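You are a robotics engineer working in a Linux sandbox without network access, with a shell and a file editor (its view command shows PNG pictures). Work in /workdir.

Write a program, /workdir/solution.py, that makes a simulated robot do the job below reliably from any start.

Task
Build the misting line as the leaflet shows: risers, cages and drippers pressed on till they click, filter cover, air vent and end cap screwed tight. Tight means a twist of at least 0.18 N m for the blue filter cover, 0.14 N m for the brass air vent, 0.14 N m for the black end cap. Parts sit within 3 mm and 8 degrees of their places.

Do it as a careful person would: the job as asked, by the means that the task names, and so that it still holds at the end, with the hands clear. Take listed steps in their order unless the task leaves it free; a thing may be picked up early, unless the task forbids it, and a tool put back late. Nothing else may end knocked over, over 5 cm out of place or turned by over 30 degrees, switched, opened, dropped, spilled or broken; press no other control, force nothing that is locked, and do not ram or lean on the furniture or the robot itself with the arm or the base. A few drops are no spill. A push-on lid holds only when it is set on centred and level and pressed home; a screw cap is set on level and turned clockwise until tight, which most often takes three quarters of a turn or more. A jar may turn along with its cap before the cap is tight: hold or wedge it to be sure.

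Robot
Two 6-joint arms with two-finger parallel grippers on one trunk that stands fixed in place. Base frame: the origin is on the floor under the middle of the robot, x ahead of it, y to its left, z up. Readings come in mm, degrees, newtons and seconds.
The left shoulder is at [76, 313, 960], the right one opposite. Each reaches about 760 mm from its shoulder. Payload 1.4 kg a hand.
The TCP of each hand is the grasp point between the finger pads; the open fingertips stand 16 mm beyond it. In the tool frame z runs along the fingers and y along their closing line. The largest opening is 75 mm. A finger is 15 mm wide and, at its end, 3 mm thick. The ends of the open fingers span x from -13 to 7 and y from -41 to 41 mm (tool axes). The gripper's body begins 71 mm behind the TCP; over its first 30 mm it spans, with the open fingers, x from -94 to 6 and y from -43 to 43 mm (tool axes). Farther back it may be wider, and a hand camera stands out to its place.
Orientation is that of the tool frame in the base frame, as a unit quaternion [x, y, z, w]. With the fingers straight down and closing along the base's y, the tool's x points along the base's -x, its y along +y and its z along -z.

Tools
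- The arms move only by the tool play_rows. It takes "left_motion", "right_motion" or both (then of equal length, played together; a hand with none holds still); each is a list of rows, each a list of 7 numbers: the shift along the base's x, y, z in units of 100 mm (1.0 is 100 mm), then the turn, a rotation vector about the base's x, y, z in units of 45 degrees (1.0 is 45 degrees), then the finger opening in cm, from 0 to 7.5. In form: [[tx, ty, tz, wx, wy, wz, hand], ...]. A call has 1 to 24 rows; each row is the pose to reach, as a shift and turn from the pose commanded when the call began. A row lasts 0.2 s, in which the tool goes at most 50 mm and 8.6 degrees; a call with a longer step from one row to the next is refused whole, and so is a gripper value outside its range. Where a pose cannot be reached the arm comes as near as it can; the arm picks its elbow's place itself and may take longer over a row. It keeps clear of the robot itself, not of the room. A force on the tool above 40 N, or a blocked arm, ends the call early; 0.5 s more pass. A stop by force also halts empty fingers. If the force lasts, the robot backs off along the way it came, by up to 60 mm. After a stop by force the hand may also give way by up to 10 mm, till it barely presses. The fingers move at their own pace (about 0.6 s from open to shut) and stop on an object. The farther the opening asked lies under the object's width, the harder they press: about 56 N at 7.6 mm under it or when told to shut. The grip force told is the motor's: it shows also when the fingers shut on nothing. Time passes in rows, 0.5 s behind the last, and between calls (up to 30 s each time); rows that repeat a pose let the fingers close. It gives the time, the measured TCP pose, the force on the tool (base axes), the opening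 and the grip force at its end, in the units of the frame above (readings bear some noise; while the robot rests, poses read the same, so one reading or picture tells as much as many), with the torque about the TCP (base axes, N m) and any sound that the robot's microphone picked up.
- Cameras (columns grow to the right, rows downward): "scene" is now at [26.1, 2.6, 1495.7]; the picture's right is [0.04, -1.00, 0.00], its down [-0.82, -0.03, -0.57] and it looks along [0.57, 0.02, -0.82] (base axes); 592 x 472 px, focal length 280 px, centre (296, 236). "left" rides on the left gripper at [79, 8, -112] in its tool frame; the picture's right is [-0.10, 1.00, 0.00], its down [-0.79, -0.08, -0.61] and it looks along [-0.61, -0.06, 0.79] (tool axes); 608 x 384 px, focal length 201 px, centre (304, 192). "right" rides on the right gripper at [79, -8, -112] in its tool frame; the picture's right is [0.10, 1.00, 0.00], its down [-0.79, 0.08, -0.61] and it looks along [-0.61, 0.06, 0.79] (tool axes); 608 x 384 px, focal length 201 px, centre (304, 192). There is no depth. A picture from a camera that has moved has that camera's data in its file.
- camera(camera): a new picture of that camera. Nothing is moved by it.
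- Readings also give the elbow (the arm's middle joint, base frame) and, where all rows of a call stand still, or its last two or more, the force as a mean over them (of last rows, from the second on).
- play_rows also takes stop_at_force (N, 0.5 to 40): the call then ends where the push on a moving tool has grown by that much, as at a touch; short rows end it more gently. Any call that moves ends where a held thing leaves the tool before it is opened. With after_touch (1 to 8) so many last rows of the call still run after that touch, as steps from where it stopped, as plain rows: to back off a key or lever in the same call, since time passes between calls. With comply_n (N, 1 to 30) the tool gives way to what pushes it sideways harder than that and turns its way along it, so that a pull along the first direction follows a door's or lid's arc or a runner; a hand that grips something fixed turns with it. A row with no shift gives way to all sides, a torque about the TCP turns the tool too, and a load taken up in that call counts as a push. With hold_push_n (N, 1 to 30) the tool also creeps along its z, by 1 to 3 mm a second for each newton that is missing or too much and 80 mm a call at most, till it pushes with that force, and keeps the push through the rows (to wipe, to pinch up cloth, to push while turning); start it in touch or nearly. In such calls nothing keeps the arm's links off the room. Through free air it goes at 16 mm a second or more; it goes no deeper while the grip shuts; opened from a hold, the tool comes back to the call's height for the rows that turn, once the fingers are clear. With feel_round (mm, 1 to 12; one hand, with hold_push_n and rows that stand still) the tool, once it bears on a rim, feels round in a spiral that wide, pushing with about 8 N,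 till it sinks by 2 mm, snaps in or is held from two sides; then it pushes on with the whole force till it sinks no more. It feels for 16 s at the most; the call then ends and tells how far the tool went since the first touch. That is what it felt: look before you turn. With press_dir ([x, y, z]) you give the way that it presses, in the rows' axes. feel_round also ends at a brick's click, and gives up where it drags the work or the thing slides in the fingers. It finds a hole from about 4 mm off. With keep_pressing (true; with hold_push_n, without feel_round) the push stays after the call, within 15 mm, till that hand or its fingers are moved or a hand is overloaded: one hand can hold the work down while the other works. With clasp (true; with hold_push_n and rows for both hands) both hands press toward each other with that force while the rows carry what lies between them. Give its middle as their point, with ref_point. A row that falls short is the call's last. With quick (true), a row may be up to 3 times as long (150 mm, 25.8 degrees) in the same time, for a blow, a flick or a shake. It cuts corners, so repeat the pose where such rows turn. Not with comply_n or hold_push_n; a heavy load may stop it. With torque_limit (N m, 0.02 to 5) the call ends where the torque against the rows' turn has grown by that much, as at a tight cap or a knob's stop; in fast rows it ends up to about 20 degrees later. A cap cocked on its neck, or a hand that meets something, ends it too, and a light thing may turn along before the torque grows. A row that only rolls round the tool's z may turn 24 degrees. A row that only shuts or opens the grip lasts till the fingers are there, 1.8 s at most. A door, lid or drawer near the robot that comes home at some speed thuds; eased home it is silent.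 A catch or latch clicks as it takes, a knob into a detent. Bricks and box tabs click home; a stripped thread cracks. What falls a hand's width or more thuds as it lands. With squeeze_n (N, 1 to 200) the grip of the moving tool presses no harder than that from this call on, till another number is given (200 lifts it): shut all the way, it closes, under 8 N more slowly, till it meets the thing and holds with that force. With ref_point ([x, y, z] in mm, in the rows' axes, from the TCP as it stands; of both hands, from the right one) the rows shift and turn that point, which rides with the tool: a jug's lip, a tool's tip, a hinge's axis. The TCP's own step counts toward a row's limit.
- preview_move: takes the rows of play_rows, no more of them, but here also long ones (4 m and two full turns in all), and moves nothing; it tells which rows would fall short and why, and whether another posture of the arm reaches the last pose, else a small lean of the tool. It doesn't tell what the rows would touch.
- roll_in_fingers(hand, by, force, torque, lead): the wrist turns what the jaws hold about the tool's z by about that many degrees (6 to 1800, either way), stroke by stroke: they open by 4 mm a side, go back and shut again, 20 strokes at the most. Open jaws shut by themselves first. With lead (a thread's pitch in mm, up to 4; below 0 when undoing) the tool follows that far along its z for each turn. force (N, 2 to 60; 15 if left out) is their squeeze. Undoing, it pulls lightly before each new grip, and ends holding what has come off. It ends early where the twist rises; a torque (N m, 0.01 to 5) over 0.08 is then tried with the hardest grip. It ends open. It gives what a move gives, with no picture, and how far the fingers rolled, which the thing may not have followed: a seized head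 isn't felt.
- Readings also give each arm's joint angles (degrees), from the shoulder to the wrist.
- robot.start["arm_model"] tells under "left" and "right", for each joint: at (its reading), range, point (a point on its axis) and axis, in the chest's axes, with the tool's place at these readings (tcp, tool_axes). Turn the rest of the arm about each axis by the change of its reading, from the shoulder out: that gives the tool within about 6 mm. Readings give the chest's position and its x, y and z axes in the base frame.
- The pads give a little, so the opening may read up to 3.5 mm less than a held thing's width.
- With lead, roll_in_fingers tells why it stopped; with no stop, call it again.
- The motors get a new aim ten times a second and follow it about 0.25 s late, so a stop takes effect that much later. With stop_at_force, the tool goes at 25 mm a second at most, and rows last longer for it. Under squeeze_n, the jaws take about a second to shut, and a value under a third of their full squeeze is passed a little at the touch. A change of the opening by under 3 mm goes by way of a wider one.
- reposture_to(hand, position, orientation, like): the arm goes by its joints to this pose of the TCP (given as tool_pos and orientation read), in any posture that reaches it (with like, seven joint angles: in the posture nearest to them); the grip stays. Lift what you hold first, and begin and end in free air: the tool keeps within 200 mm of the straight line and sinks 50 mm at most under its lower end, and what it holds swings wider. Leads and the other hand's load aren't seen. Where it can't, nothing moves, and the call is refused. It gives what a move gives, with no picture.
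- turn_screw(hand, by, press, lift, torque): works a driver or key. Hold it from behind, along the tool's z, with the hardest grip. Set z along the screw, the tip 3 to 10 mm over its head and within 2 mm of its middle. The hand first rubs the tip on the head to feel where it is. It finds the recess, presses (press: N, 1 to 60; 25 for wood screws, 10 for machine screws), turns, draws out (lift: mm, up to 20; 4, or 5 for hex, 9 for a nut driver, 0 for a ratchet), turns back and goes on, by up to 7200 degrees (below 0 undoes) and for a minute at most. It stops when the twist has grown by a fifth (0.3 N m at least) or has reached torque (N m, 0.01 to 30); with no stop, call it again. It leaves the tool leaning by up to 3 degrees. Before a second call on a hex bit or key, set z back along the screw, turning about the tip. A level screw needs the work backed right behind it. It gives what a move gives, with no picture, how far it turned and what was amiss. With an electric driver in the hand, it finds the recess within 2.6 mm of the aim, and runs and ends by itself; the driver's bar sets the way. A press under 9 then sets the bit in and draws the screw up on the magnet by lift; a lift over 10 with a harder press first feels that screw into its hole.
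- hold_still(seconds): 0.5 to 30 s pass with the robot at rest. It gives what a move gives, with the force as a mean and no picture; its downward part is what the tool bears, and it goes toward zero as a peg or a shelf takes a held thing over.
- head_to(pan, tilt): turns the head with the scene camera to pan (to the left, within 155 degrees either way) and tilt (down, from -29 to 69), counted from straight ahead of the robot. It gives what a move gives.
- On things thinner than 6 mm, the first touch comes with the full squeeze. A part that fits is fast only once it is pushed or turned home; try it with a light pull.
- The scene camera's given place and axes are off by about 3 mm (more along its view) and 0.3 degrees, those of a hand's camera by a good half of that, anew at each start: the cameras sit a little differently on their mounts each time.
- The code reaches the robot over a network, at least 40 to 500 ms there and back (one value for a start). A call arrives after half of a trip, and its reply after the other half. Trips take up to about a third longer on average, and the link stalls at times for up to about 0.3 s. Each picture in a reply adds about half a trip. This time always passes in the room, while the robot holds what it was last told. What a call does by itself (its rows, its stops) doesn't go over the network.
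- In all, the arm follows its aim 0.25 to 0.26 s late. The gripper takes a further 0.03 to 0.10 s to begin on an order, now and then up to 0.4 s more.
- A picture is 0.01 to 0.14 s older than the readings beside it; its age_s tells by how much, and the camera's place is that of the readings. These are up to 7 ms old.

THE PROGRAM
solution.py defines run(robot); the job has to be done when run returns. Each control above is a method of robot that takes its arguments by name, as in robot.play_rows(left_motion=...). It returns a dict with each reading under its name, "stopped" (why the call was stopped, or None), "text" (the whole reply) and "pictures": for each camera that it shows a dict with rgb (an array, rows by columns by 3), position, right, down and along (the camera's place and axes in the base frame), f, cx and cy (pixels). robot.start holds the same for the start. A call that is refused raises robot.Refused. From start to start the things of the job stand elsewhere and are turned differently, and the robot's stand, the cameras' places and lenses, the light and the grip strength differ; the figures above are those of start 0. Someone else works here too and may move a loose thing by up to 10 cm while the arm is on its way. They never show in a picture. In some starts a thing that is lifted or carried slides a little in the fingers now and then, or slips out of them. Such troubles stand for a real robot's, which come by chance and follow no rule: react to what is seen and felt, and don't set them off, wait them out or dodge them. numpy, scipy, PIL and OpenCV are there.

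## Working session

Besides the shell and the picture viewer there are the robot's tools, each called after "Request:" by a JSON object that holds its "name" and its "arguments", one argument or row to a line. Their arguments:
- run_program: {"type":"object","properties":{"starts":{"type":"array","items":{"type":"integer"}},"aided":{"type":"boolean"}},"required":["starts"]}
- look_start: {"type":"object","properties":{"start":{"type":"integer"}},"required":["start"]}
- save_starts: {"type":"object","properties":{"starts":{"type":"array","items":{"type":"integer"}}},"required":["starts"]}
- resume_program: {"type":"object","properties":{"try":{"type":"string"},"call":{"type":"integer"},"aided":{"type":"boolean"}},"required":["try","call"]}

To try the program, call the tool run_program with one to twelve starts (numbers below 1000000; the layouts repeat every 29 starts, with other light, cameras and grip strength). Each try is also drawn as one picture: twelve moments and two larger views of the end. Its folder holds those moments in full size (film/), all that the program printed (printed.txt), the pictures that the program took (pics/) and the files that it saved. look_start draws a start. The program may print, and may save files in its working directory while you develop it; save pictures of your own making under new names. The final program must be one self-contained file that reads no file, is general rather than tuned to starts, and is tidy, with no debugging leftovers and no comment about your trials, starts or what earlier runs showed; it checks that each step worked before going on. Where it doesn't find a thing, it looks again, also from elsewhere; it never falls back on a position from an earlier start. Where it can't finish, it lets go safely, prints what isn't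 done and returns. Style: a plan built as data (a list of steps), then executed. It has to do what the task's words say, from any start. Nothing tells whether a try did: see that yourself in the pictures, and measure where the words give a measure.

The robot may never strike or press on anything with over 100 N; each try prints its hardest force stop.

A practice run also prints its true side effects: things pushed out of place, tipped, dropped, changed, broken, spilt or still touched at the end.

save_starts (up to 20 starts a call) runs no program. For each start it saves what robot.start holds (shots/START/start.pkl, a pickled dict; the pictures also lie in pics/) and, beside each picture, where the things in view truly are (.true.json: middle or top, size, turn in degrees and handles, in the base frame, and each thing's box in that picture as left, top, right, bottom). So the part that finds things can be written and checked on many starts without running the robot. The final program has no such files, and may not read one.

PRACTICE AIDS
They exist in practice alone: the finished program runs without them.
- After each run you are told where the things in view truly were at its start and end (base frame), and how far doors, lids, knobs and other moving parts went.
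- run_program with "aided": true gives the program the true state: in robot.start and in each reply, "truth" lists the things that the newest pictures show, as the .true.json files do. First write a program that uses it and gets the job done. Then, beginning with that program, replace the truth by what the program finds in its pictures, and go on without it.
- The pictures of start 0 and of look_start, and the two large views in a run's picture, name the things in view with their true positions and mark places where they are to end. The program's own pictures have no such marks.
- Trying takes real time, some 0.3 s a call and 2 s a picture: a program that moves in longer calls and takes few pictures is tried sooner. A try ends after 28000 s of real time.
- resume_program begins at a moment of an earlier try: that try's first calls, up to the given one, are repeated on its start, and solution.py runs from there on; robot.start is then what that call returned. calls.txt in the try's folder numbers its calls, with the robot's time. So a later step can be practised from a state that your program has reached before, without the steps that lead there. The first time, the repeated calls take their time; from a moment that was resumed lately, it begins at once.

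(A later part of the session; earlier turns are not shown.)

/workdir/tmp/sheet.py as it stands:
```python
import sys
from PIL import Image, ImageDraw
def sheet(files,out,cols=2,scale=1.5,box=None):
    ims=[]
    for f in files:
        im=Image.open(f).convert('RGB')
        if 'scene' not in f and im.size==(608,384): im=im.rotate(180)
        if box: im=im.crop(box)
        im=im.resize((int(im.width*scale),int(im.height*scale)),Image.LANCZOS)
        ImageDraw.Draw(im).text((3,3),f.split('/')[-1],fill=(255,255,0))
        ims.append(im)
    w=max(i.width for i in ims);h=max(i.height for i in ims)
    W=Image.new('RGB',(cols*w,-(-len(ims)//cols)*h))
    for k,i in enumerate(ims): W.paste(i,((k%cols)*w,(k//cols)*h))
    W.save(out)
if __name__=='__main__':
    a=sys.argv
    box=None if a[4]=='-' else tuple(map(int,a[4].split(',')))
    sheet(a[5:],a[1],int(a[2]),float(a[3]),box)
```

View /workdir/tmp/a.png

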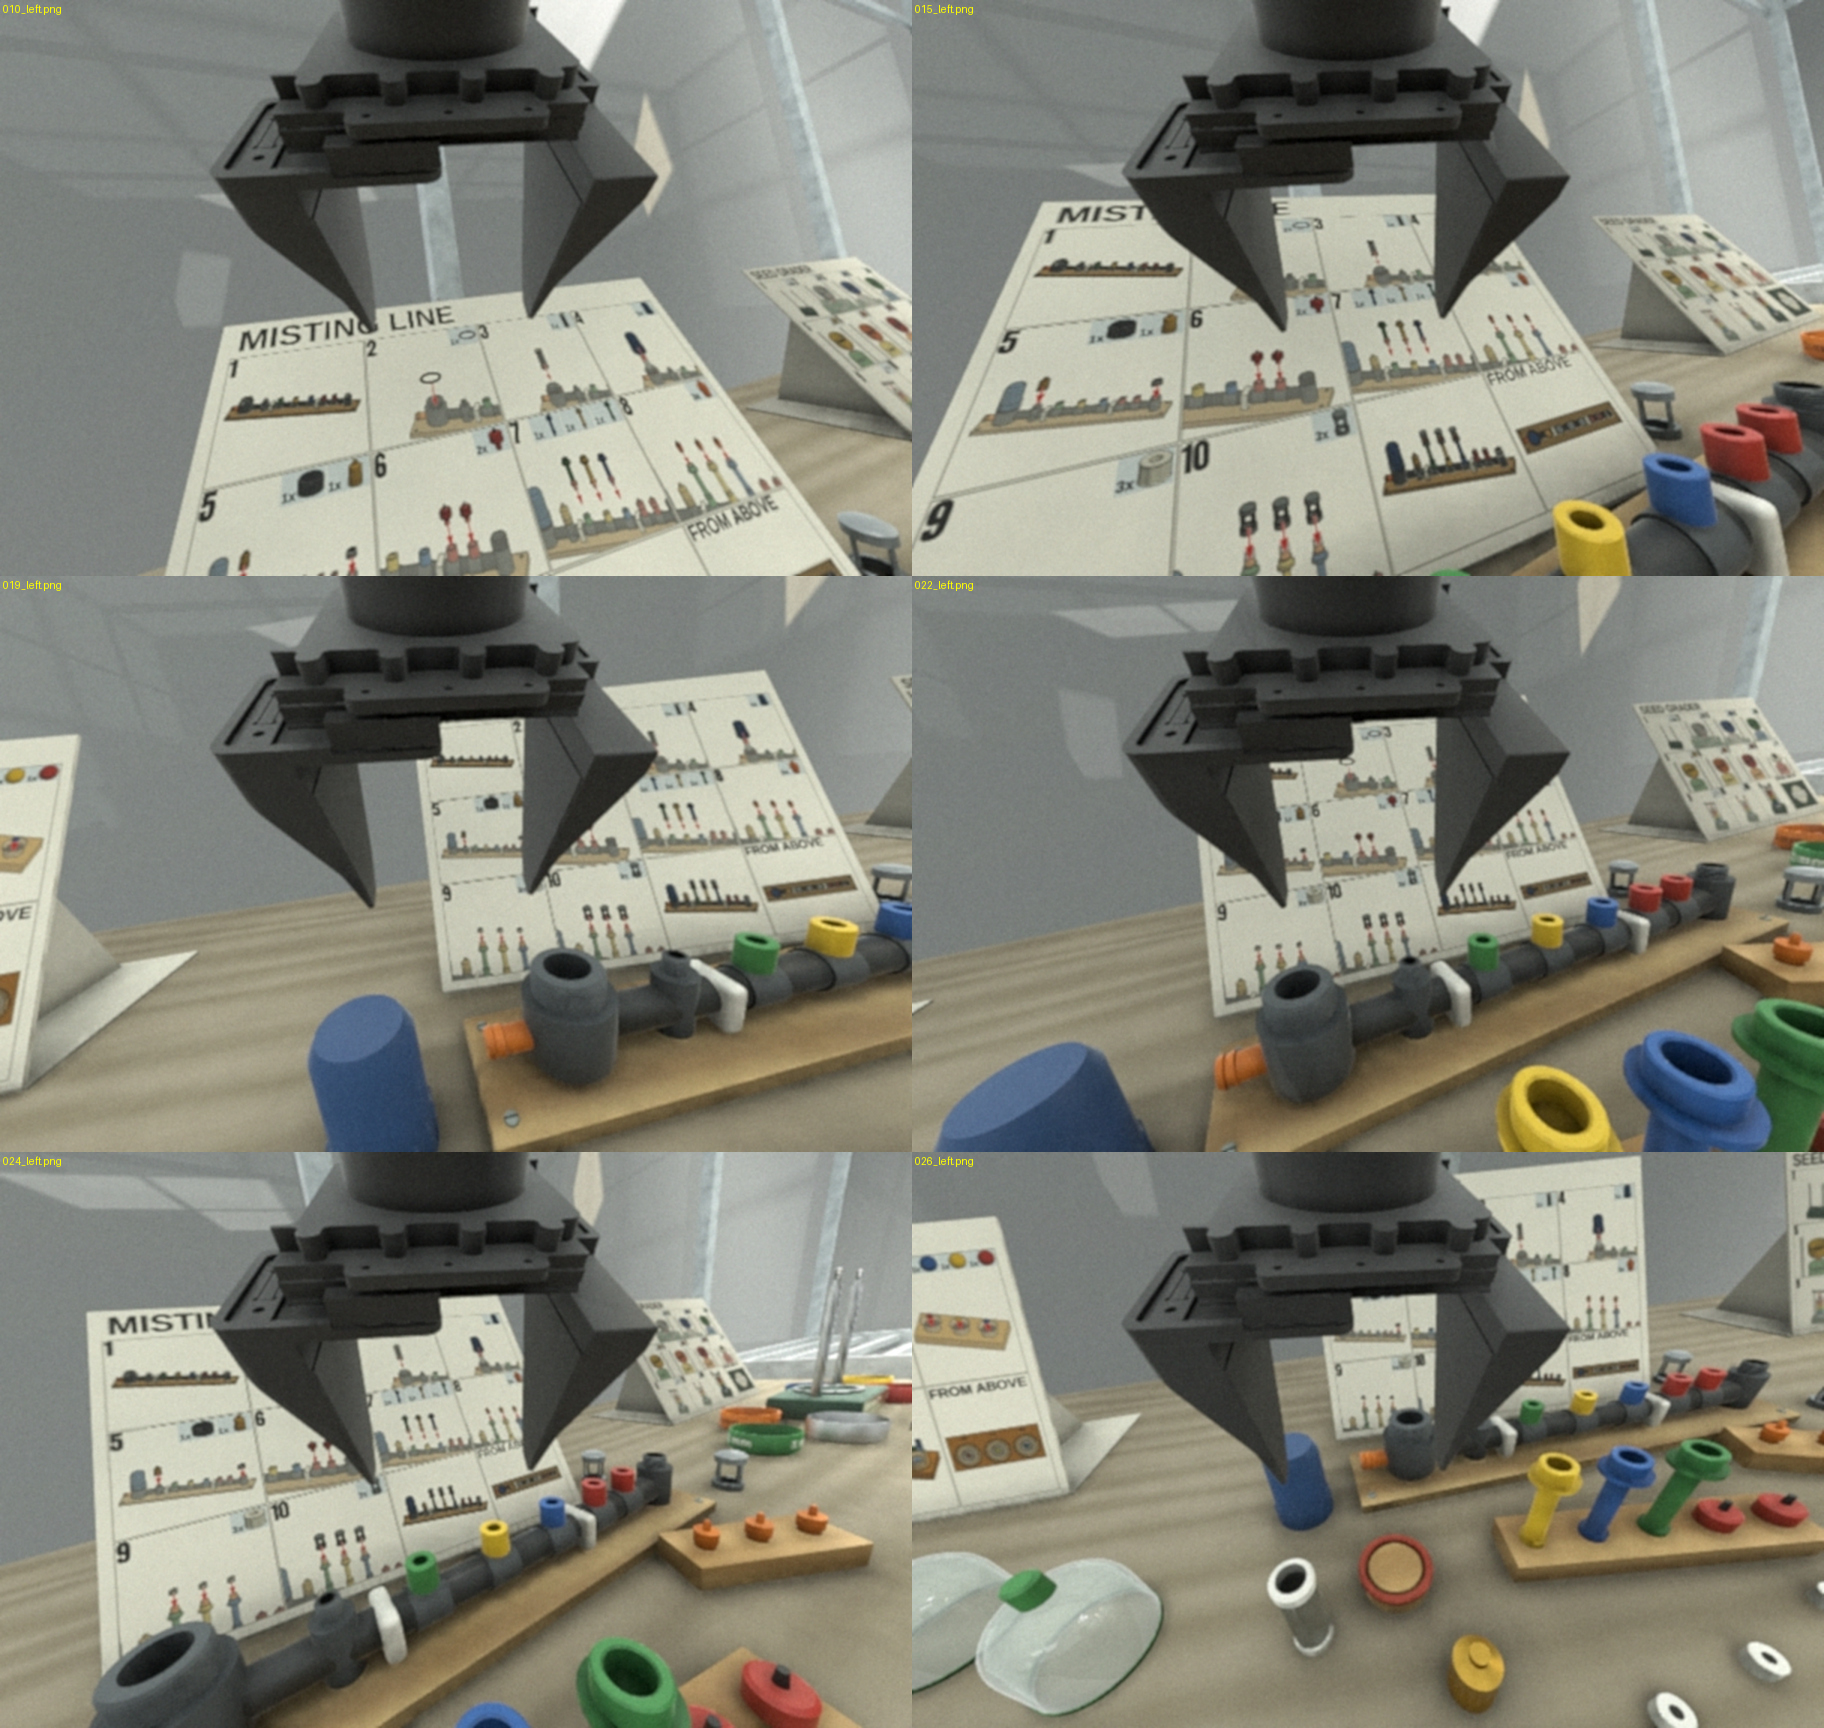

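View /workdir/tmp/b.png

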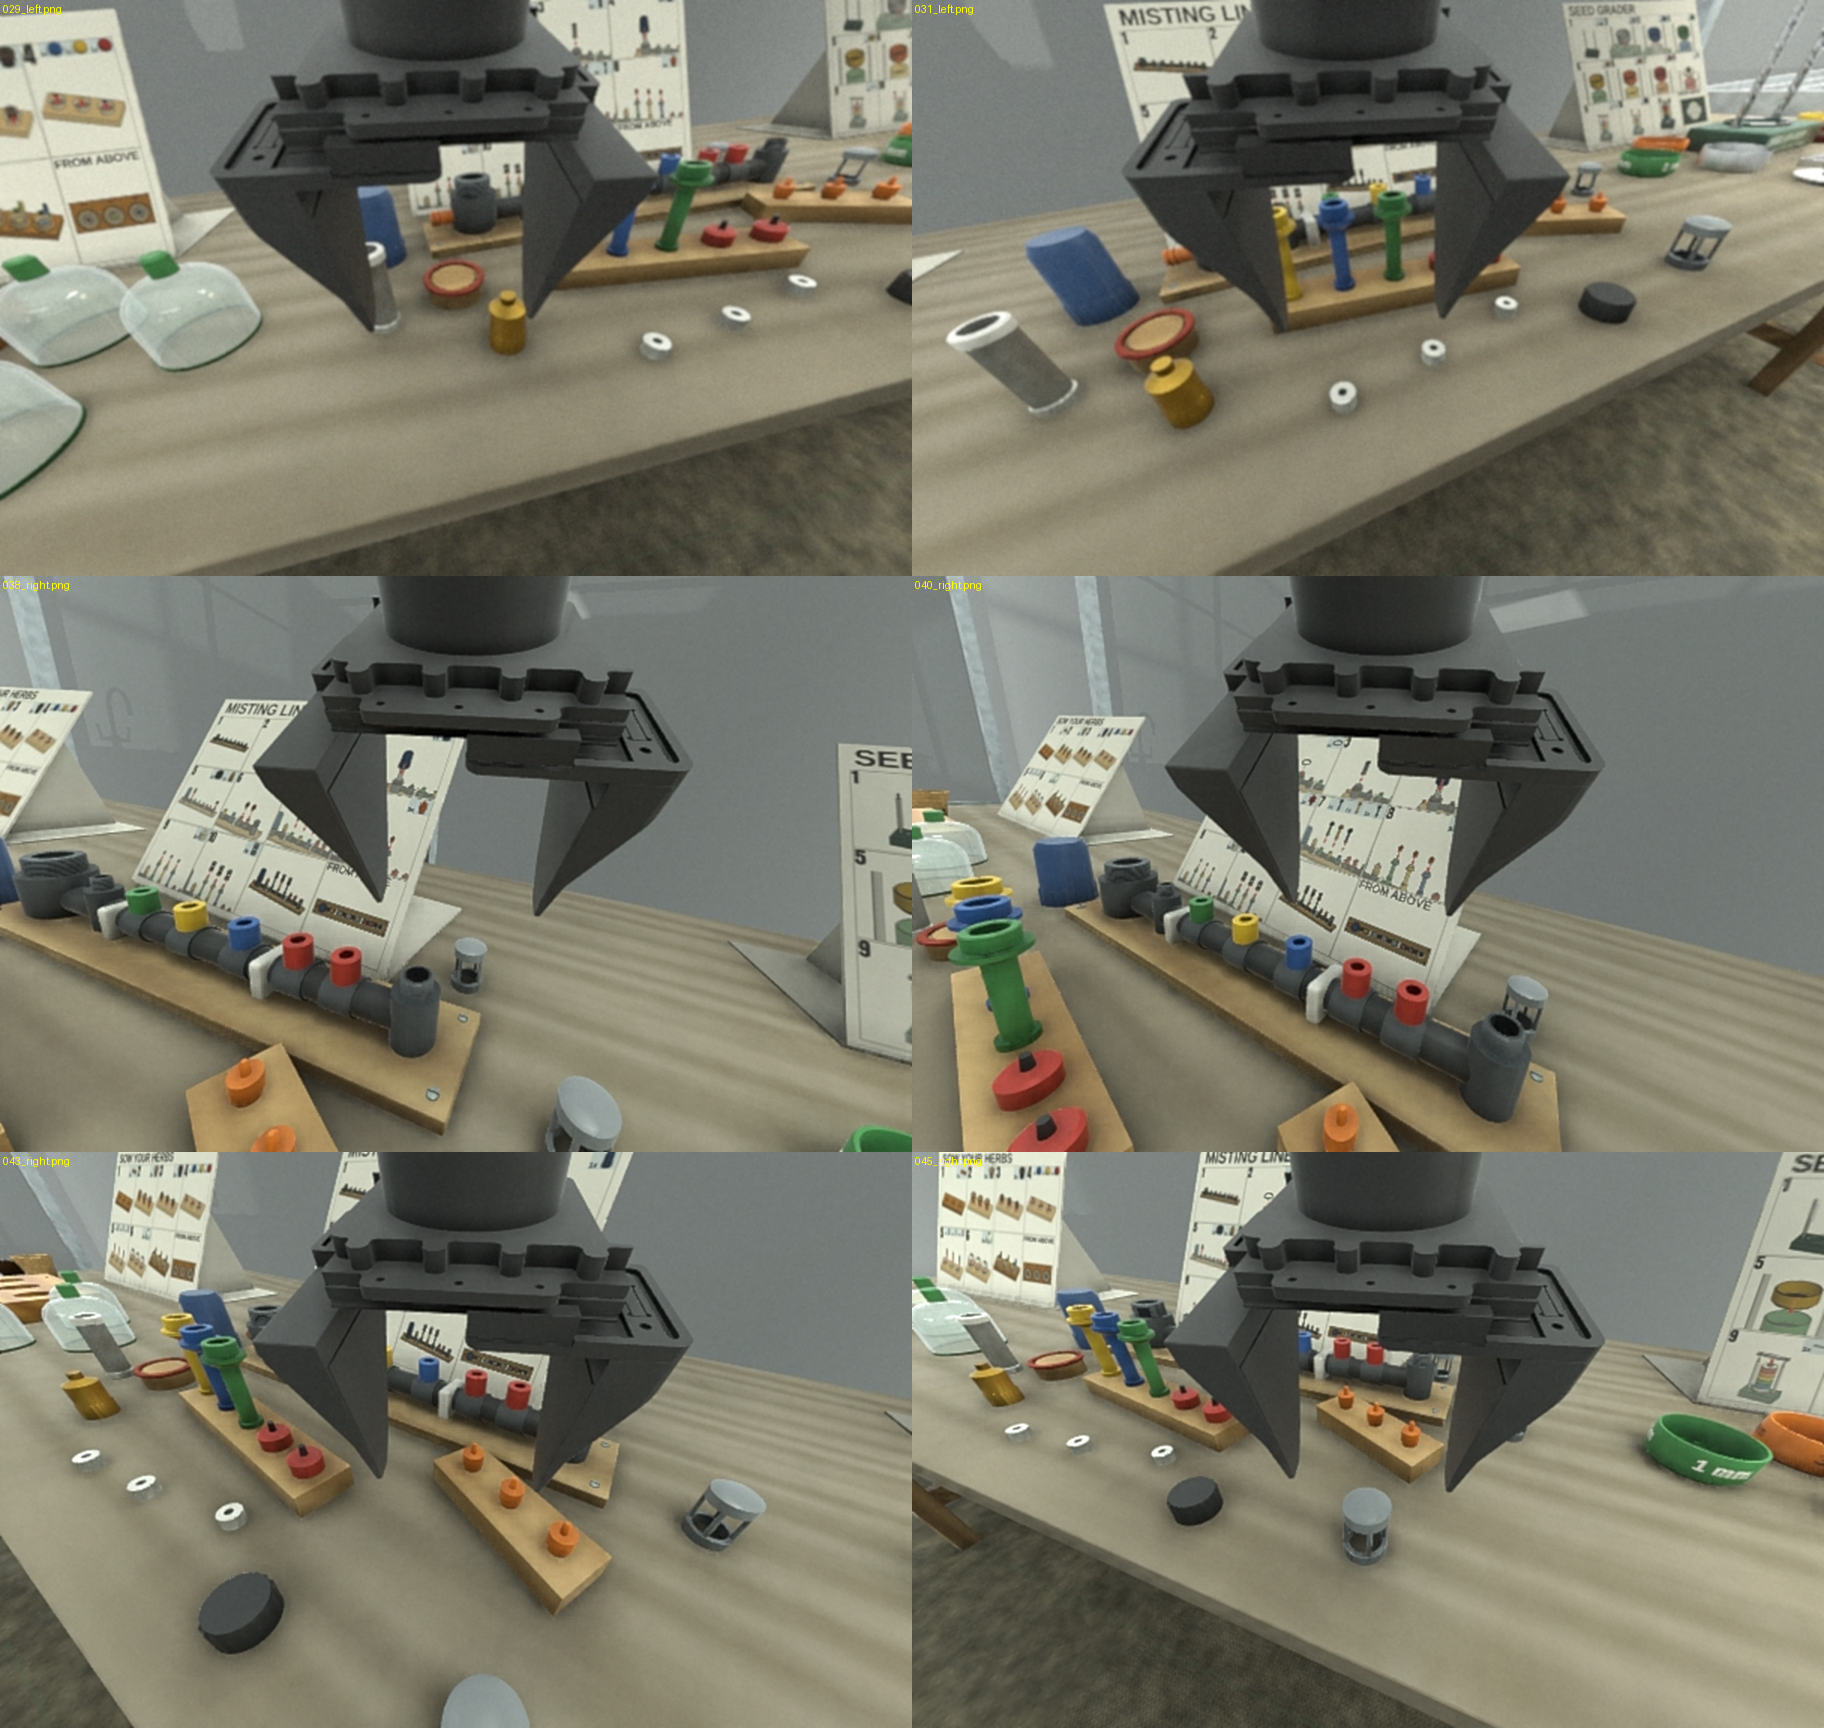

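```bash
cd /workdir; mkdir -p dev; cat > dev/kin.py <<'E'
import numpy as np
from scipy.spatial.transform import Rotation as Rot
J6=[0,1,3,4,5,6]
def rot(v):
    v=np.asarray(v,float); a=np.sqrt(v@v)
    if a<1e-12: return np.eye(3)
    x,y,z=v/a; K=np.array([[0,-z,y],[z,0,-x],[-y,x,0]])
    return np.eye(3)+np.sin(a)*K+(1-np.cos(a))*K@K
def logr(R): return Rot.from_matrix(R).as_rotvec()
def tool_R(az, tilt, roll=0):
    return rot([0,0,np.radians(az)])@rot([0,-np.radians(tilt),0])@np.diag([-1.,1,-1])@rot([0,0,np.radians(roll)])
class Kin:
    def __init__(s,start,side):
        m=start['arm_model'][side]
        c=np.array(start['chest position']); A=np.array(start['chest axes']).T
        s.at=np.radians(m['at'])[J6]; s.lim=np.radians(m['range'])[J6]
        s.pt=np.array(m['point'])[J6]@A.T+c; s.ax=np.array(m['axis'])[J6]@A.T
        s.ax/=np.linalg.norm(s.ax,axis=1)[:,None]
        s.p0=A@m['tcp']+c; u,_,v=np.linalg.svd(A@np.array(m['tool_axes']).T); s.R0=u@v
    def fk(s,q,jac=False):
        R=np.eye(3); t=np.zeros(3); P=[];A=[]
        for i in range(6):
            P.append(R@s.pt[i]+t); A.append(R@s.ax[i])
            Q=rot(s.ax[i]*(q[i]-s.at[i])); t=t+R@(s.pt[i]-Q@s.pt[i]); R=R@Q
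        p=R@s.p0+t
        if not jac: return p,R@s.R0
        P=np.array(P);A=np.array(A)
        return p,R@s.R0,np.vstack([np.cross(A,p-P).T,A.T]),P
    def ik(s,p,R,q=None):
        if q is None:
            q=np.radians([0,40,80,30,90,0]); d=p-s.pt[0]; q[0]=np.arctan2(d[1],d[0])*s.ax[0][2]
        W=np.array([1,1,1,200,200,200.])
        for it in range(40):
            p1,R1,J,_=s.fk(q,True); e=np.r_[p-p1,logr(R@R1.T)]*W
            if np.abs(e).max()<0.02: return q,True
            J=J*W[:,None]; dq=np.linalg.solve(J.T@J+4*np.eye(6),J.T@e)
            q=np.clip(q+dq*min(1,0.4/np.abs(dq).max()),s.lim[:,0],s.lim[:,1])
        return q,False
E
cat > tmp/t1.py <<'E'
import sys; sys.path.insert(0,'/workdir/dev')
from kin import *; import pickle
st=pickle.load(open('shots/1/start.pkl','rb'))
K={s:Kin(st,s) for s in('left','right')}
for q,p in [([17.7, 67.0, 17.5, 42.1, 89.9, -0.1],[696.1, 96.5, 967.8]),([25.0, 25.8, 109.8, 29.6, 94.1, 10.7],[395.9, 147.2, 820.7]),([15.7, 10.7, 90.4, 50.3, 97.2, 13.6],[446.6, 202.2, 1000.0])]:
    print(K['left'].fk(np.radians(q))[0]-p)
# manifold positions from scene picture
def ray(c,u,v): return c['along']+c['right']*(u-c['cx'])/c['f']+c['down']*(v-c['cy'])/c['f']
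c=st['pictures']['scene']
for n,(u,v),z in [('filter',(342,542),805),('vent',(463,545),795),('green',(557,546),795),('yellow',(655,541),795),('blue',(750,535),795),('red',(834,528),795),('red',(901,525),795),('end',(989,516),800),('b0',(266,655),752),('b1',(1050,618),752),('b2',(1028,522),752),('cover',(148,568),818)]:
    r=ray(c,140+u/5,110+v/5); print(n,(c['position']+r*(z-c['position'][2])/r[2]).round(0))
for side,p in [('left',[640,230,820]),('left',[640,160,820]),('left',[645,110,850]),('left',[650,45,850]),('right',[650,45,850]),('right',[650,-15,900]),('right',[650,-70,810]),('right',[655,-170,810]),('right',[787,-200,770])]:
    k=K[side]; d=np.array(p)-k.pt[0]; az=np.degrees(np.arctan2(d[1],d[0]))
    print(side,p,round(az),[(t,int(np.degrees(k.ik(np.array(p,float),tool_R(az,t))[0][2]))) for t in range(10,70,5) if k.ik(np.array(p,float),tool_R(az,t))[1]])
E
python3 tmp/t1.py
```

```text
[ 0.21275791 -0.05317006 -0.14295029]
[0.08294101 0.16174956 0.35707288]
[ 0.05500034 -0.02798062 -0.35083668]
filter [633. 231. 805.]
vent [634. 158. 795.]
green [630.  99. 795.]
yellow [630.  38. 795.]
blue [632. -22. 795.]
red [634. -75. 795.]
red [ 634. -118.  795.]
end [ 634. -174.  800.]
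b0 [588. 285. 752.]
b1 [ 587. -212.  752.]
b2 [ 669. -211.  752.]
cover [608. 340. 818.]
left [640, 230, 820] -7 [(25, 29), (30, 50), (35, 62), (40, 72), (45, 81), (50, 88), (55, 94), (60, 99), (65, 103)]
left [640, 160, 820] -14 [(30, 40), (35, 55), (40, 67), (45, 76), (50, 83), (55, 89), (60, 95), (65, 99)]
left [645, 110, 850] -18 [(35, 37), (40, 53), (45, 65), (50, 74), (55, 81), (60, 88), (65, 93)]
left [650, 45, 850] -23 [(40, 28), (45, 48), (50, 60), (55, 69), (60, 77), (65, 83)]
right [650, 45, 850] 30 [(50, 25), (55, 45), (60, 57), (65, 65)]
right [650, -15, 900] 26 [(45, 16), (50, 45), (55, 58), (60, 67), (65, 75)]
right [650, -70, 810] 21 [(40, 45), (45, 58), (50, 68), (55, 75), (60, 82), (65, 87)]
right [655, -170, 810] 12 [(30, 25), (35, 48), (40, 61), (45, 71), (50, 78), (55, 85), (60, 91), (65, 95)]
right [787, -200, 770] 8 []
```

```bash
cd /workdir; cat > tmp/t2.py <<'E'
import sys; sys.path.insert(0,'/workdir/dev')
from kin import *; import pickle,json
for s in range(29):
    st=pickle.load(open(f'shots/{s}/start.pkl','rb'))
    k=Kin(st,'right')
    T={}
    for c in ('scene','left','right'):
        for t in json.load(open(f'shots/{s}/pics/000_{c}.true.json'))['things']: T[tuple(t['centre'])]=t['name']
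    cg=sorted([c for c,n in T.items() if n=='grey cage'])
    p=np.array(cg[-1]); p[2]=776; d=p-k.pt[0]; az=np.degrees(np.arctan2(d[1],d[0]))
    ok=[(t,int(np.degrees(k.ik(p,tool_R(az,t))[0][2]))) for t in range(10,90,3) if k.ik(p,tool_R(az,t))[1]]
    print(s,[c[:2] for c in cg],ok[:2], [(n[:6],c[:2]) for c,n in T.items() if n in('blue filter cover','filter screen','rubber seal')])
E
python3 tmp/t2.py
```

```text
0 [(418.0, -250.0), (585.0, -282.0), (664.0, -252.0)] [(28, 23), (31, 40)] [('filter', (544.0, 381.0)), ('rubber', (475.0, 265.0))]
1 [(415.0, -183.0), (599.0, -278.0), (711.0, -186.0)] [(43, 31), (46, 43)] [('filter', (489.0, 341.0)), ('rubber', (513.0, 277.0))]
2 [(400.0, -185.0), (573.0, -298.0), (780.0, -279.0)] [(61, 27), (64, 37)] [('filter', (552.0, 381.0)), ('rubber', (458.0, 277.0))]
3 [(426.0, -194.0), (528.0, -317.0), (704.0, -270.0)] [(40, 37), (43, 47)] [('filter', (644.0, 332.0)), ('rubber', (549.0, 218.0))]
4 [(403.0, -243.0), (455.0, -270.0), (784.0, -182.0)] [(67, 28), (70, 36)] [('filter', (570.0, 262.0)), ('rubber', (505.0, 277.0))]
5 [(454.0, -273.0), (520.0, -301.0), (694.0, -177.0)] [(40, 36), (43, 46)] [('filter', (551.0, 232.0)), ('rubber', (459.0, 283.0))]
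6 [(430.0, -251.0), (590.0, -237.0), (660.0, -304.0)] [(28, 33), (31, 45)] [('filter', (525.0, 232.0)), ('rubber', (421.0, 232.0))]
7 [(474.0, -242.0), (558.0, -272.0), (656.0, -233.0)] [(28, 34), (31, 46)] [('filter', (558.0, 321.0)), ('rubber', (421.0, 250.0))]
8 [(505.0, -202.0), (588.0, -202.0), (677.0, -253.0)] [(31, 22), (34, 40)] [('filter', (488.0, 338.0)), ('rubber', (398.0, 240.0))]
9 [(540.0, -313.0), (583.0, -229.0), (630.0, -300.0)] [(22, 38), (25, 49)] [('filter', (432.0, 290.0)), ('rubber', (512.0, 264.0))]
10 [(415.0, -184.0), (570.0, -309.0)] [(10, 46), (13, 55)] [('filter', (545.0, 328.0)), ('rubber', (435.0, 250.0)), ('blue f', (676.0, 380.0))]
11 [(497.0, -290.0), (581.0, -264.0), (766.0, -244.0)] [(58, 34), (61, 42)] [('filter', (533.0, 218.0)), ('rubber', (414.0, 201.0))]
12 [(350.0, -223.0), (451.0, -344.0), (560.0, -329.0)] [(10, 53), (13, 60)] [('filter', (437.0, 282.0)), ('rubber', (395.0, 113.0))]
13 [(503.0, -288.0), (579.0, -229.0), (722.0, -277.0)] [(43, 29), (46, 42)] [('filter', (534.0, 362.0)), ('rubber', (486.0, 278.0))]
14 [(432.0, -268.0), (558.0, -292.0), (613.0, -274.0)] [(16, 26), (19, 42)] [('filter', (463.0, 361.0)), ('rubber', (461.0, 276.0))]
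15 [(444.0, -187.0), (519.0, -289.0), (787.0, -171.0)] [(70, 29), (73, 35)] [('filter', (498.0, 313.0)), ('rubber', (499.0, 248.0))]
16 [(478.0, -248.0), (535.0, -283.0), (690.0, -219.0)] [(37, 35), (40, 46)] [('filter', (506.0, 335.0)), ('rubber', (543.0, 249.0))]
17 [(415.0, -194.0), (550.0, -268.0), (676.0, -283.0)] [(31, 28), (34, 42)] [('filter', (604.0, 378.0)), ('rubber', (464.0, 287.0))]
18 [(472.0, -257.0), (585.0, -248.0), (672.0, -226.0)] [(31, 27), (34, 42)] [('filter', (545.0, 369.0)), ('rubber', (519.0, 277.0))]
19 [(534.0, -286.0), (618.0, -262.0), (717.0, -302.0)] [(43, 36), (46, 46)] [('filter', (433.0, 324.0)), ('rubber', (529.0, 280.0))]
20 [(435.0, -250.0), (595.0, -238.0), (662.0, -239.0)] [(28, 25), (31, 41)] [('filter', (493.0, 331.0)), ('rubber', (467.0, 254.0))]
21 [(358.0, -216.0), (553.0, -329.0), (644.0, -230.0)] [(25, 32), (28, 45)] [('filter', (369.0, 263.0)), ('rubber', (439.0, 222.0))]
22 [(421.0, -190.0), (540.0, -303.0), (734.0, -295.0)] [(46, 28), (49, 41)] [('filter', (413.0, 229.0)), ('rubber', (504.0, 272.0))]
23 [(477.0, -299.0), (641.0, -280.0)] [(22, 20), (25, 40)] [('filter', (555.0, 304.0)), ('rubber', (413.0, 195.0)), ('blue f', (689.0, 313.0))]
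24 [(471.0, -240.0), (540.0, -240.0), (675.0, -285.0)] [(31, 29), (34, 43)] [('filter', (574.0, 309.0)), ('rubber', (505.0, 249.0))]
25 [(539.0, -254.0), (561.0, -321.0), (751.0, -239.0)] [(52, 29), (55, 40)] [('filter', (559.0, 288.0)), ('rubber', (417.0, 215.0))]
26 [(574.0, -327.0), (594.0, -265.0), (671.0, -266.0)] [(31, 34), (34, 46)] [('filter', (566.0, 297.0)), ('rubber', (441.0, 260.0))]
27 [(533.0, -281.0), (612.0, -319.0), (751.0, -197.0)] [(55, 35), (58, 43)] [('filter', (550.0, 301.0)), ('rubber', (454.0, 261.0))]
28 [(475.0, -267.0), (589.0, -289.0), (660.0, -300.0)] [(28, 33), (31, 45)] [('filter', (413.0, 216.0)), ('rubber', (527.0, 263.0))]
```

```bash
cd /workdir; cat > tmp/t3.py <<'E'
import pickle,numpy as np,cv2
for s in range(29):
    st=pickle.load(open(f'shots/{s}/start.pkl','rb'))
    o=[]
    for c in('left','right','scene'):
        g=st['pictures'][c]['rgb'].astype(np.float32).mean(2)
        a=cv2.GaussianBlur(g,(0,0),0.7);b=cv2.GaussianBlur(g,(0,0),2.0)
        ga=np.hypot(*np.gradient(a));gb=np.hypot(*np.gradient(b))
        m=gb>np.percentile(gb,98)
        n=np.median(np.abs(g-cv2.medianBlur(g,3)))
        o.append('%s %.2f n%.1f m%3d'%(c[0],np.percentile(ga,99.5)/np.percentile(gb,99.5),n,g.mean()))
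    print(s,' | '.join(o))
E
python3 tmp/t3.py
cat > dev/rig.py <<'E'
import numpy as np, pickle, sys
from kin import *
CAM={'left':np.array([79,8,-112.]),'right':np.array([79,-8,-112.])}
class Log:
    def __init__(s,robot): s.r=robot; s.items=[]; s.last=robot.start; s.start=robot.start
    def call(s,name,**kw):
        rep=getattr(s.r,name)(**kw)
        if 'left_tool_pos' in rep: s.last=rep
        s.items.append((name,kw,rep)); return rep
    def save(s): pickle.dump((s.start,s.items),open('log.pkl','wb'))
class Arm:
    def __init__(s, log, side):
        s.L, s.side = log, side; s.k=Kin(log.start,side)
        s.p,s.R=s.read(); s.w = 7.5
    def read(s):
        return np.array(s.L.last[s.side+'_tool_pos'], float),Rot.from_quat(s.L.last[s.side+'_orientation']).as_matrix()
    def q(s): return np.radians(s.L.last[s.side+'_joint angles'])[J6]
    def az(s,p): d=np.array(p)-s.k.pt[0]; return np.degrees(np.arctan2(d[1],d[0]))
    def ok(s,p,R):
        q,ok=s.k.ik(np.array(p,float),R); return ok and q[2]>np.radians(22)
    def path(s,poses,w=None,**kw):
        if w is not None: s.w=w
        rep=None
        for i in range(0,len(poses),24):
            rows=[[float(x) for x in np.r_[(p-s.p)/100,np.degrees(logr(R@s.R.T))/45,s.w]] for p,R in poses[i:i+24]]
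            rep=s.L.call('play_rows',**{s.side+'_motion':rows},**kw)
            s.p,s.R=poses[i:i+24][-1]
            if rep['stopped']: print('STOP',rep['stopped']); s.p,s.R=s.read(); break
        return rep
    def line(s,p,R,v=35,wv=7):
        d=p-s.p; rv=logr(R@s.R.T)
        n=int(max(1,np.ceil(np.linalg.norm(d)/v),np.ceil(np.degrees(np.linalg.norm(rv))/wv)))
        return [(s.p+d*i/n,rot(rv*i/n)@s.R) for i in range(1,n+1)]
    def go(s,p,R=None,w=None,v=35,**kw):
        p=np.array(p,float); R=s.R if R is None else R
        if not s.ok(p,R): print('unreachable',s.side,p); return None
        return s.path(s.line(p,R,v),w,**kw)
    def pic(s): return s.L.call('camera',camera=s.side)
    def cam_at(s,c,tilt,daz=0,**kw):
        R=tool_R(s.az(c)+daz,tilt); return s.go(np.array(c)-R@CAM[s.side],R,**kw)
E
cat > solution.py <<'E'
import sys; sys.path.insert(0,'/workdir/dev')
from rig import *
def run(robot):
    G=Log(robot); L,R=Arm(G,'left'),Arm(G,'right')
    L.go([300,470,1000],tool_R(0,0)); R.go([300,-470,1000],tool_R(0,0))
    G.call('head_to',pan=0,tilt=52); G.call('camera',camera='scene')
    V=[([330,300,1000],0,0),([400,250,990],5,-15),([480,300,970],20,-20),([520,280,920],35,-15),([540,230,900],42,0),([560,170,900],48,0),([540,100,905],48,0),([520,40,905],50,0),([500,60,960],35,0),([430,120,970],10,10),([400,60,960],5,-10),
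       ([380,160,930],15,0),([360,140,880],40,0),([340,100,860],45,10),([300,120,850],20,0),([290,60,870],0,0),([300,200,880],0,0),([320,290,880],10,0),([370,300,880],20,0),([400,340,880],30,10),([380,260,870],35,-20),([400,300,980],0,-40),([400,250,980],10,30)]
    for c,t,a in V:
        if L.cam_at(c,t,a): L.pic()
    L.go([300,470,1000],tool_R(0,0))
    V=[([330,-200,1000],0,0),([450,-200,970],15,15),([520,-200,900],35,10),([550,-160,870],42,0),([540,-90,870],47,0),([500,-30,880],48,0),([450,-100,900],30,0),([430,-140,850],35,0),([410,-110,830],45,-10),([400,-20,860],35,0),([380,0,900],20,0),([330,-50,870],5,0),([310,-100,850],20,0),([320,-190,850],25,0),([320,-200,830],45,0),([480,-280,850],35,0),([510,-270,880],28,20),([400,-250,980],10,35)]
    R.go([300,-300,1000],tool_R(0,0))
    for c,t,a in V:
        if R.cam_at(c,t,a): R.pic()
    R.go([350,-300,1050],tool_R(0,0)); L.go([350,300,1050],tool_R(0,0))
    # the hands look at each other
    for az,w in [(0,7.5),(0,3),(0,0),(-45,3),(-80,3)]:
        L.go([420,120,1030],tool_R(az,10),w=w); R.go([400,-110,980],tool_R(75,30)); R.pic(); L.pic(); G.call('camera',camera='scene')
    G.save()
E
```

```text
0 l 2.11 n0.3 m120 | r 2.23 n1.0 m121 | s 2.18 n0.3 m132
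1 l 1.79 n0.7 m113 | r 2.13 n0.7 m123 | s 2.32 n1.0 m130
2 l 1.91 n0.3 m102 | r 2.06 n0.3 m123 | s 2.22 n0.7 m122
3 l 2.27 n1.0 m 99 | r 2.40 n0.7 m114 | s 2.07 n0.7 m110
4 l 1.87 n0.7 m117 | r 1.96 n0.7 m113 | s 2.12 n0.3 m124
5 l 2.50 n1.0 m110 | r 1.87 n0.3 m 99 | s 2.44 n1.3 m108
6 l 2.17 n0.7 m117 | r 2.32 n0.7 m116 | s 2.40 n1.0 m117
7 l 2.67 n1.0 m112 | r 2.05 n0.3 m128 | s 2.04 n0.3 m124
8 l 2.35 n1.3 m113 | r 2.03 n0.3 m127 | s 2.38 n0.7 m131
9 l 2.15 n1.0 m101 | r 2.20 n1.3 m108 | s 2.06 n0.7 m126
10 l 2.33 n1.3 m 81 | r 2.46 n1.3 m110 | s 2.30 n0.3 m112
11 l 2.15 n0.7 m103 | r 1.89 n0.7 m130 | s 2.13 n1.0 m124
12 l 2.62 n0.7 m 95 | r 2.11 n0.7 m118 | s 2.04 n0.3 m111
13 l 1.86 n0.7 m119 | r 2.18 n1.0 m118 | s 2.12 n0.7 m118
14 l 2.48 n1.0 m130 | r 2.03 n0.7 m127 | s 2.42 n1.0 m128
15 l 2.22 n1.0 m 93 | r 2.51 n1.0 m100 | s 2.28 n0.3 m 96
16 l 2.00 n0.7 m 92 | r 1.75 n0.3 m122 | s 2.24 n0.7 m 95
17 l 2.58 n1.3 m100 | r 2.24 n1.0 m109 | s 2.03 n1.0 m106
18 l 2.29 n1.0 m103 | r 1.79 n0.7 m120 | s 2.46 n0.7 m104
19 l 2.21 n1.0 m107 | r 2.30 n1.3 m131 | s 2.14 n0.7 m120
20 l 2.60 n0.7 m 72 | r 2.09 n0.7 m111 | s 2.07 n0.3 m106
21 l 2.06 n0.7 m106 | r 2.31 n0.7 m110 | s 2.44 n1.0 m103
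22 l 2.37 n1.0 m124 | r 2.29 n1.0 m127 | s 2.44 n1.0 m127
23 l 1.76 n0.3 m 96 | r 1.90 n0.3 m110 | s 2.41 n1.0 m108
24 l 1.98 n0.3 m105 | r 2.10 n0.7 m107 | s 2.01 n0.3 m118
25 l 1.87 n1.0 m 99 | r 2.02 n0.7 m124 | s 2.27 n0.7 m108
26 l 2.14 n0.3 m124 | r 2.28 n0.7 m121 | s 2.08 n1.0 m134
27 l 1.94 n0.3 m112 | r 2.43 n0.7 m100 | s 2.30 n0.7 m120
28 l 2.17 n0.3 m107 | r 2.35 n1.3 m116 | s 2.24 n0.3 m122
```

Request:
{"name": "run_program", "arguments": {
  "starts": [22,6],
  "aided": true
}}

```text
start 22: the program ran to its end; ended at 112 s after 104 calls; force stops 0; side effects: none; picture: runs/005_start22/film.png
truly, at the start (base frame, mm): orange nozzle middle [493.0, -92.0, 768.0], turned -75.0 degrees; white spinner middle [378.0, 102.0, 745.0], turned -91.0 degrees; orange nozzle middle [504.0, -134.0, 768.0], turned -75.0 degrees; white spinner middle [447.0, 140.0, 745.0], turned -82.0 degrees; orange nozzle middle [515.0, -175.0, 768.0], turned -75.0 degrees; white spinner middle [381.0, -19.0, 745.0], turned -81.0 degrees; filter screen middle [413.0, 229.0, 775.0], turned -88.0 degrees; rubber seal middle [504.0, 272.0, 758.0], turned -111.0 degrees; green riser middle [507.0, 70.0, 790.0], turned -87.0 degrees; grey cage middle [421.0, -190.0, 761.0], turned -97.0 degrees; yellow riser middle [502.0, 160.0, 790.0], turned -87.0 degrees; grey cage middle [540.0, -303.0, 761.0], turned -124.0 degrees; blue riser middle [505.0, 115.0, 790.0], turned -87.0 degrees; grey cage middle [734.0, -295.0, 761.0], turned -92.0 degrees; red dripper middle [509.0, 26.0, 764.0], turned -87.0 degrees; red dripper middle [512.0, -19.0, 764.0], turned -87.0 degrees
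truly, at the end (base frame, mm): orange nozzle middle [493.0, -92.0, 768.0], turned -75.0 degrees; white spinner middle [394.0, 142.0, 745.0], turned -110.0 degrees; orange nozzle middle [504.0, -134.0, 768.0], turned -75.0 degrees; white spinner middle [447.0, 140.0, 745.0], turned -82.0 degrees; orange nozzle middle [515.0, -175.0, 768.0], turned -75.0 degrees; white spinner middle [386.0, -26.0, 745.0], turned -77.0 degrees; filter screen middle [433.0, 275.0, 752.0], turned -23.0 degrees; rubber seal middle [504.0, 272.0, 758.0], turned -111.0 degrees; green riser middle [509.0, 89.0, 790.0], turned -104.0 degrees; grey cage middle [420.0, -192.0, 761.0], turned -98.0 degrees; yellow riser middle [506.0, 178.0, 790.0], turned -73.0 degrees; grey cage middle [540.0, -303.0, 761.0], turned -124.0 degrees; blue riser middle [507.0, 133.0, 790.0], turned -73.0 degrees; grey cage middle [734.0, -295.0, 761.0], turned -92.0 degrees; red dripper middle [509.0, 43.0, 764.0], turned -89.0 degrees; red dripper middle [511.0, -1.0, 764.0], turned -88.0 degrees
unreachable left [609.3840075   -8.76163706 913.56750951]
unreachable left [456.64022993  -8.41930865 855.31149749]
unreachable right [ 350. -300. 1050.]
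unreachable left [ 350.  300. 1050.]
unreachable left [ 420.  120. 1030.]
unreachable left [ 420.  120. 1030.]
unreachable left [ 420.  120. 1030.]
unreachable left [ 420.  120. 1030.]
unreachable left [ 420.  120. 1030.]

start 6: the program ran to its end; ended at 91 s after 104 calls; force stops 0; side effects: none; picture: runs/005_start6/film.png
truly, at the start (base frame, mm): orange nozzle middle [490.0, -109.0, 768.0], turned -71.0 degrees; white spinner middle [445.0, 76.0, 745.0], turned -121.0 degrees; orange nozzle middle [504.0, -149.0, 768.0], turned -71.0 degrees; white spinner middle [405.0, 146.0, 745.0], turned -112.0 degrees; orange nozzle middle [517.0, -190.0, 768.0], turned -71.0 degrees; white spinner middle [463.0, 28.0, 745.0], turned -55.0 degrees; filter screen middle [525.0, 232.0, 775.0], turned -82.0 degrees; rubber seal middle [421.0, 232.0, 758.0], turned -93.0 degrees; green riser middle [537.0, 71.0, 790.0], turned -84.0 degrees; grey cage middle [430.0, -251.0, 761.0], turned -85.0 degrees; yellow riser middle [528.0, 160.0, 790.0], turned -84.0 degrees; grey cage middle [590.0, -237.0, 761.0], turned -92.0 degrees; blue riser middle [533.0, 116.0, 790.0], turned -84.0 degrees; grey cage middle [660.0, -304.0, 761.0], turned -71.0 degrees; red dripper middle [542.0, 26.0, 764.0], turned -84.0 degrees; red dripper middle [546.0, -19.0, 764.0], turned -84.0 degrees
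truly, at the end (base frame, mm): orange nozzle middle [490.0, -109.0, 768.0], turned -71.0 degrees; white spinner middle [445.0, 76.0, 745.0], turned -121.0 degrees; orange nozzle middle [507.0, -151.0, 769.0], turned -69.0 degrees; white spinner middle [405.0, 146.0, 745.0], turned -112.0 degrees; orange nozzle middle [517.0, -190.0, 768.0], turned -71.0 degrees; white spinner middle [463.0, 28.0, 745.0], turned -55.0 degrees; filter screen middle [525.0, 233.0, 775.0], turned -83.0 degrees; rubber seal middle [430.0, 242.0, 758.0], turned -110.0 degrees; green riser middle [537.0, 71.0, 790.0], turned -84.0 degrees; grey cage middle [430.0, -251.0, 761.0], turned -85.0 degrees; yellow riser middle [528.0, 160.0, 790.0], turned -84.0 degrees; grey cage middle [590.0, -237.0, 761.0], turned -92.0 degrees; blue riser middle [533.0, 116.0, 790.0], turned -84.0 degrees; grey cage middle [660.0, -304.0, 761.0], turned -71.0 degrees; red dripper middle [542.0, 26.0, 764.0], turned -84.0 degrees; red dripper middle [546.0, -19.0, 764.0], turned -84.0 degrees
unreachable left [609.3719581   -8.78080116 913.56750951]
unreachable left [456.62679345  -8.43042968 855.31149749]
unreachable right [ 350. -300. 1050.]
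unreachable left [ 350.  300. 1050.]
unreachable left [ 420.  120. 1030.]
unreachable left [ 420.  120. 1030.]
unreachable left [ 420.  120. 1030.]
unreachable left [ 420.  120. 1030.]
unreachable left [ 420.  120. 1030.]
```

```bash
cd /workdir; ls runs/005_start6/pics/*.png | xargs -n1 basename | tr '\n' ' '; P=runs/005_start6/pics; python3 tmp/sheet.py tmp/a.png 4 0.8 - $(ls $P/*_left.png | sed -n 2,21p); python3 tmp/sheet.py tmp/b.png 4 0.8 - $(ls $P/*_right.png | sed -n 2,21p)
```

```text
000_left.png 000_right.png 000_scene.png 004_scene.png 006_left.png 008_left.png 011_left.png 013_left.png 015_left.png 017_left.png 020_left.png 022_left.png 024_left.png 027_left.png 029_left.png 031_left.png 034_left.png 036_left.png 038_left.png 041_left.png 043_left.png 045_left.png 048_left.png 050_left.png 053_left.png 058_right.png 060_right.png 062_right.png 065_right.png 067_right.png 069_right.png 072_right.png 074_right.png 076_right.png 078_right.png 081_right.png 083_right.png 085_right.png 088_right.png 090_right.png 092_right.png 095_right.png 097_right.png 099_right.png 100_left.png 101_scene.png 103_right.png 104_left.png 105_scene.png 107_right.png 108_left.png 109_scene.png 111_right.png 112_left.png 113_scene.png 115_right.png 116_left.png 117_scene.png 
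```

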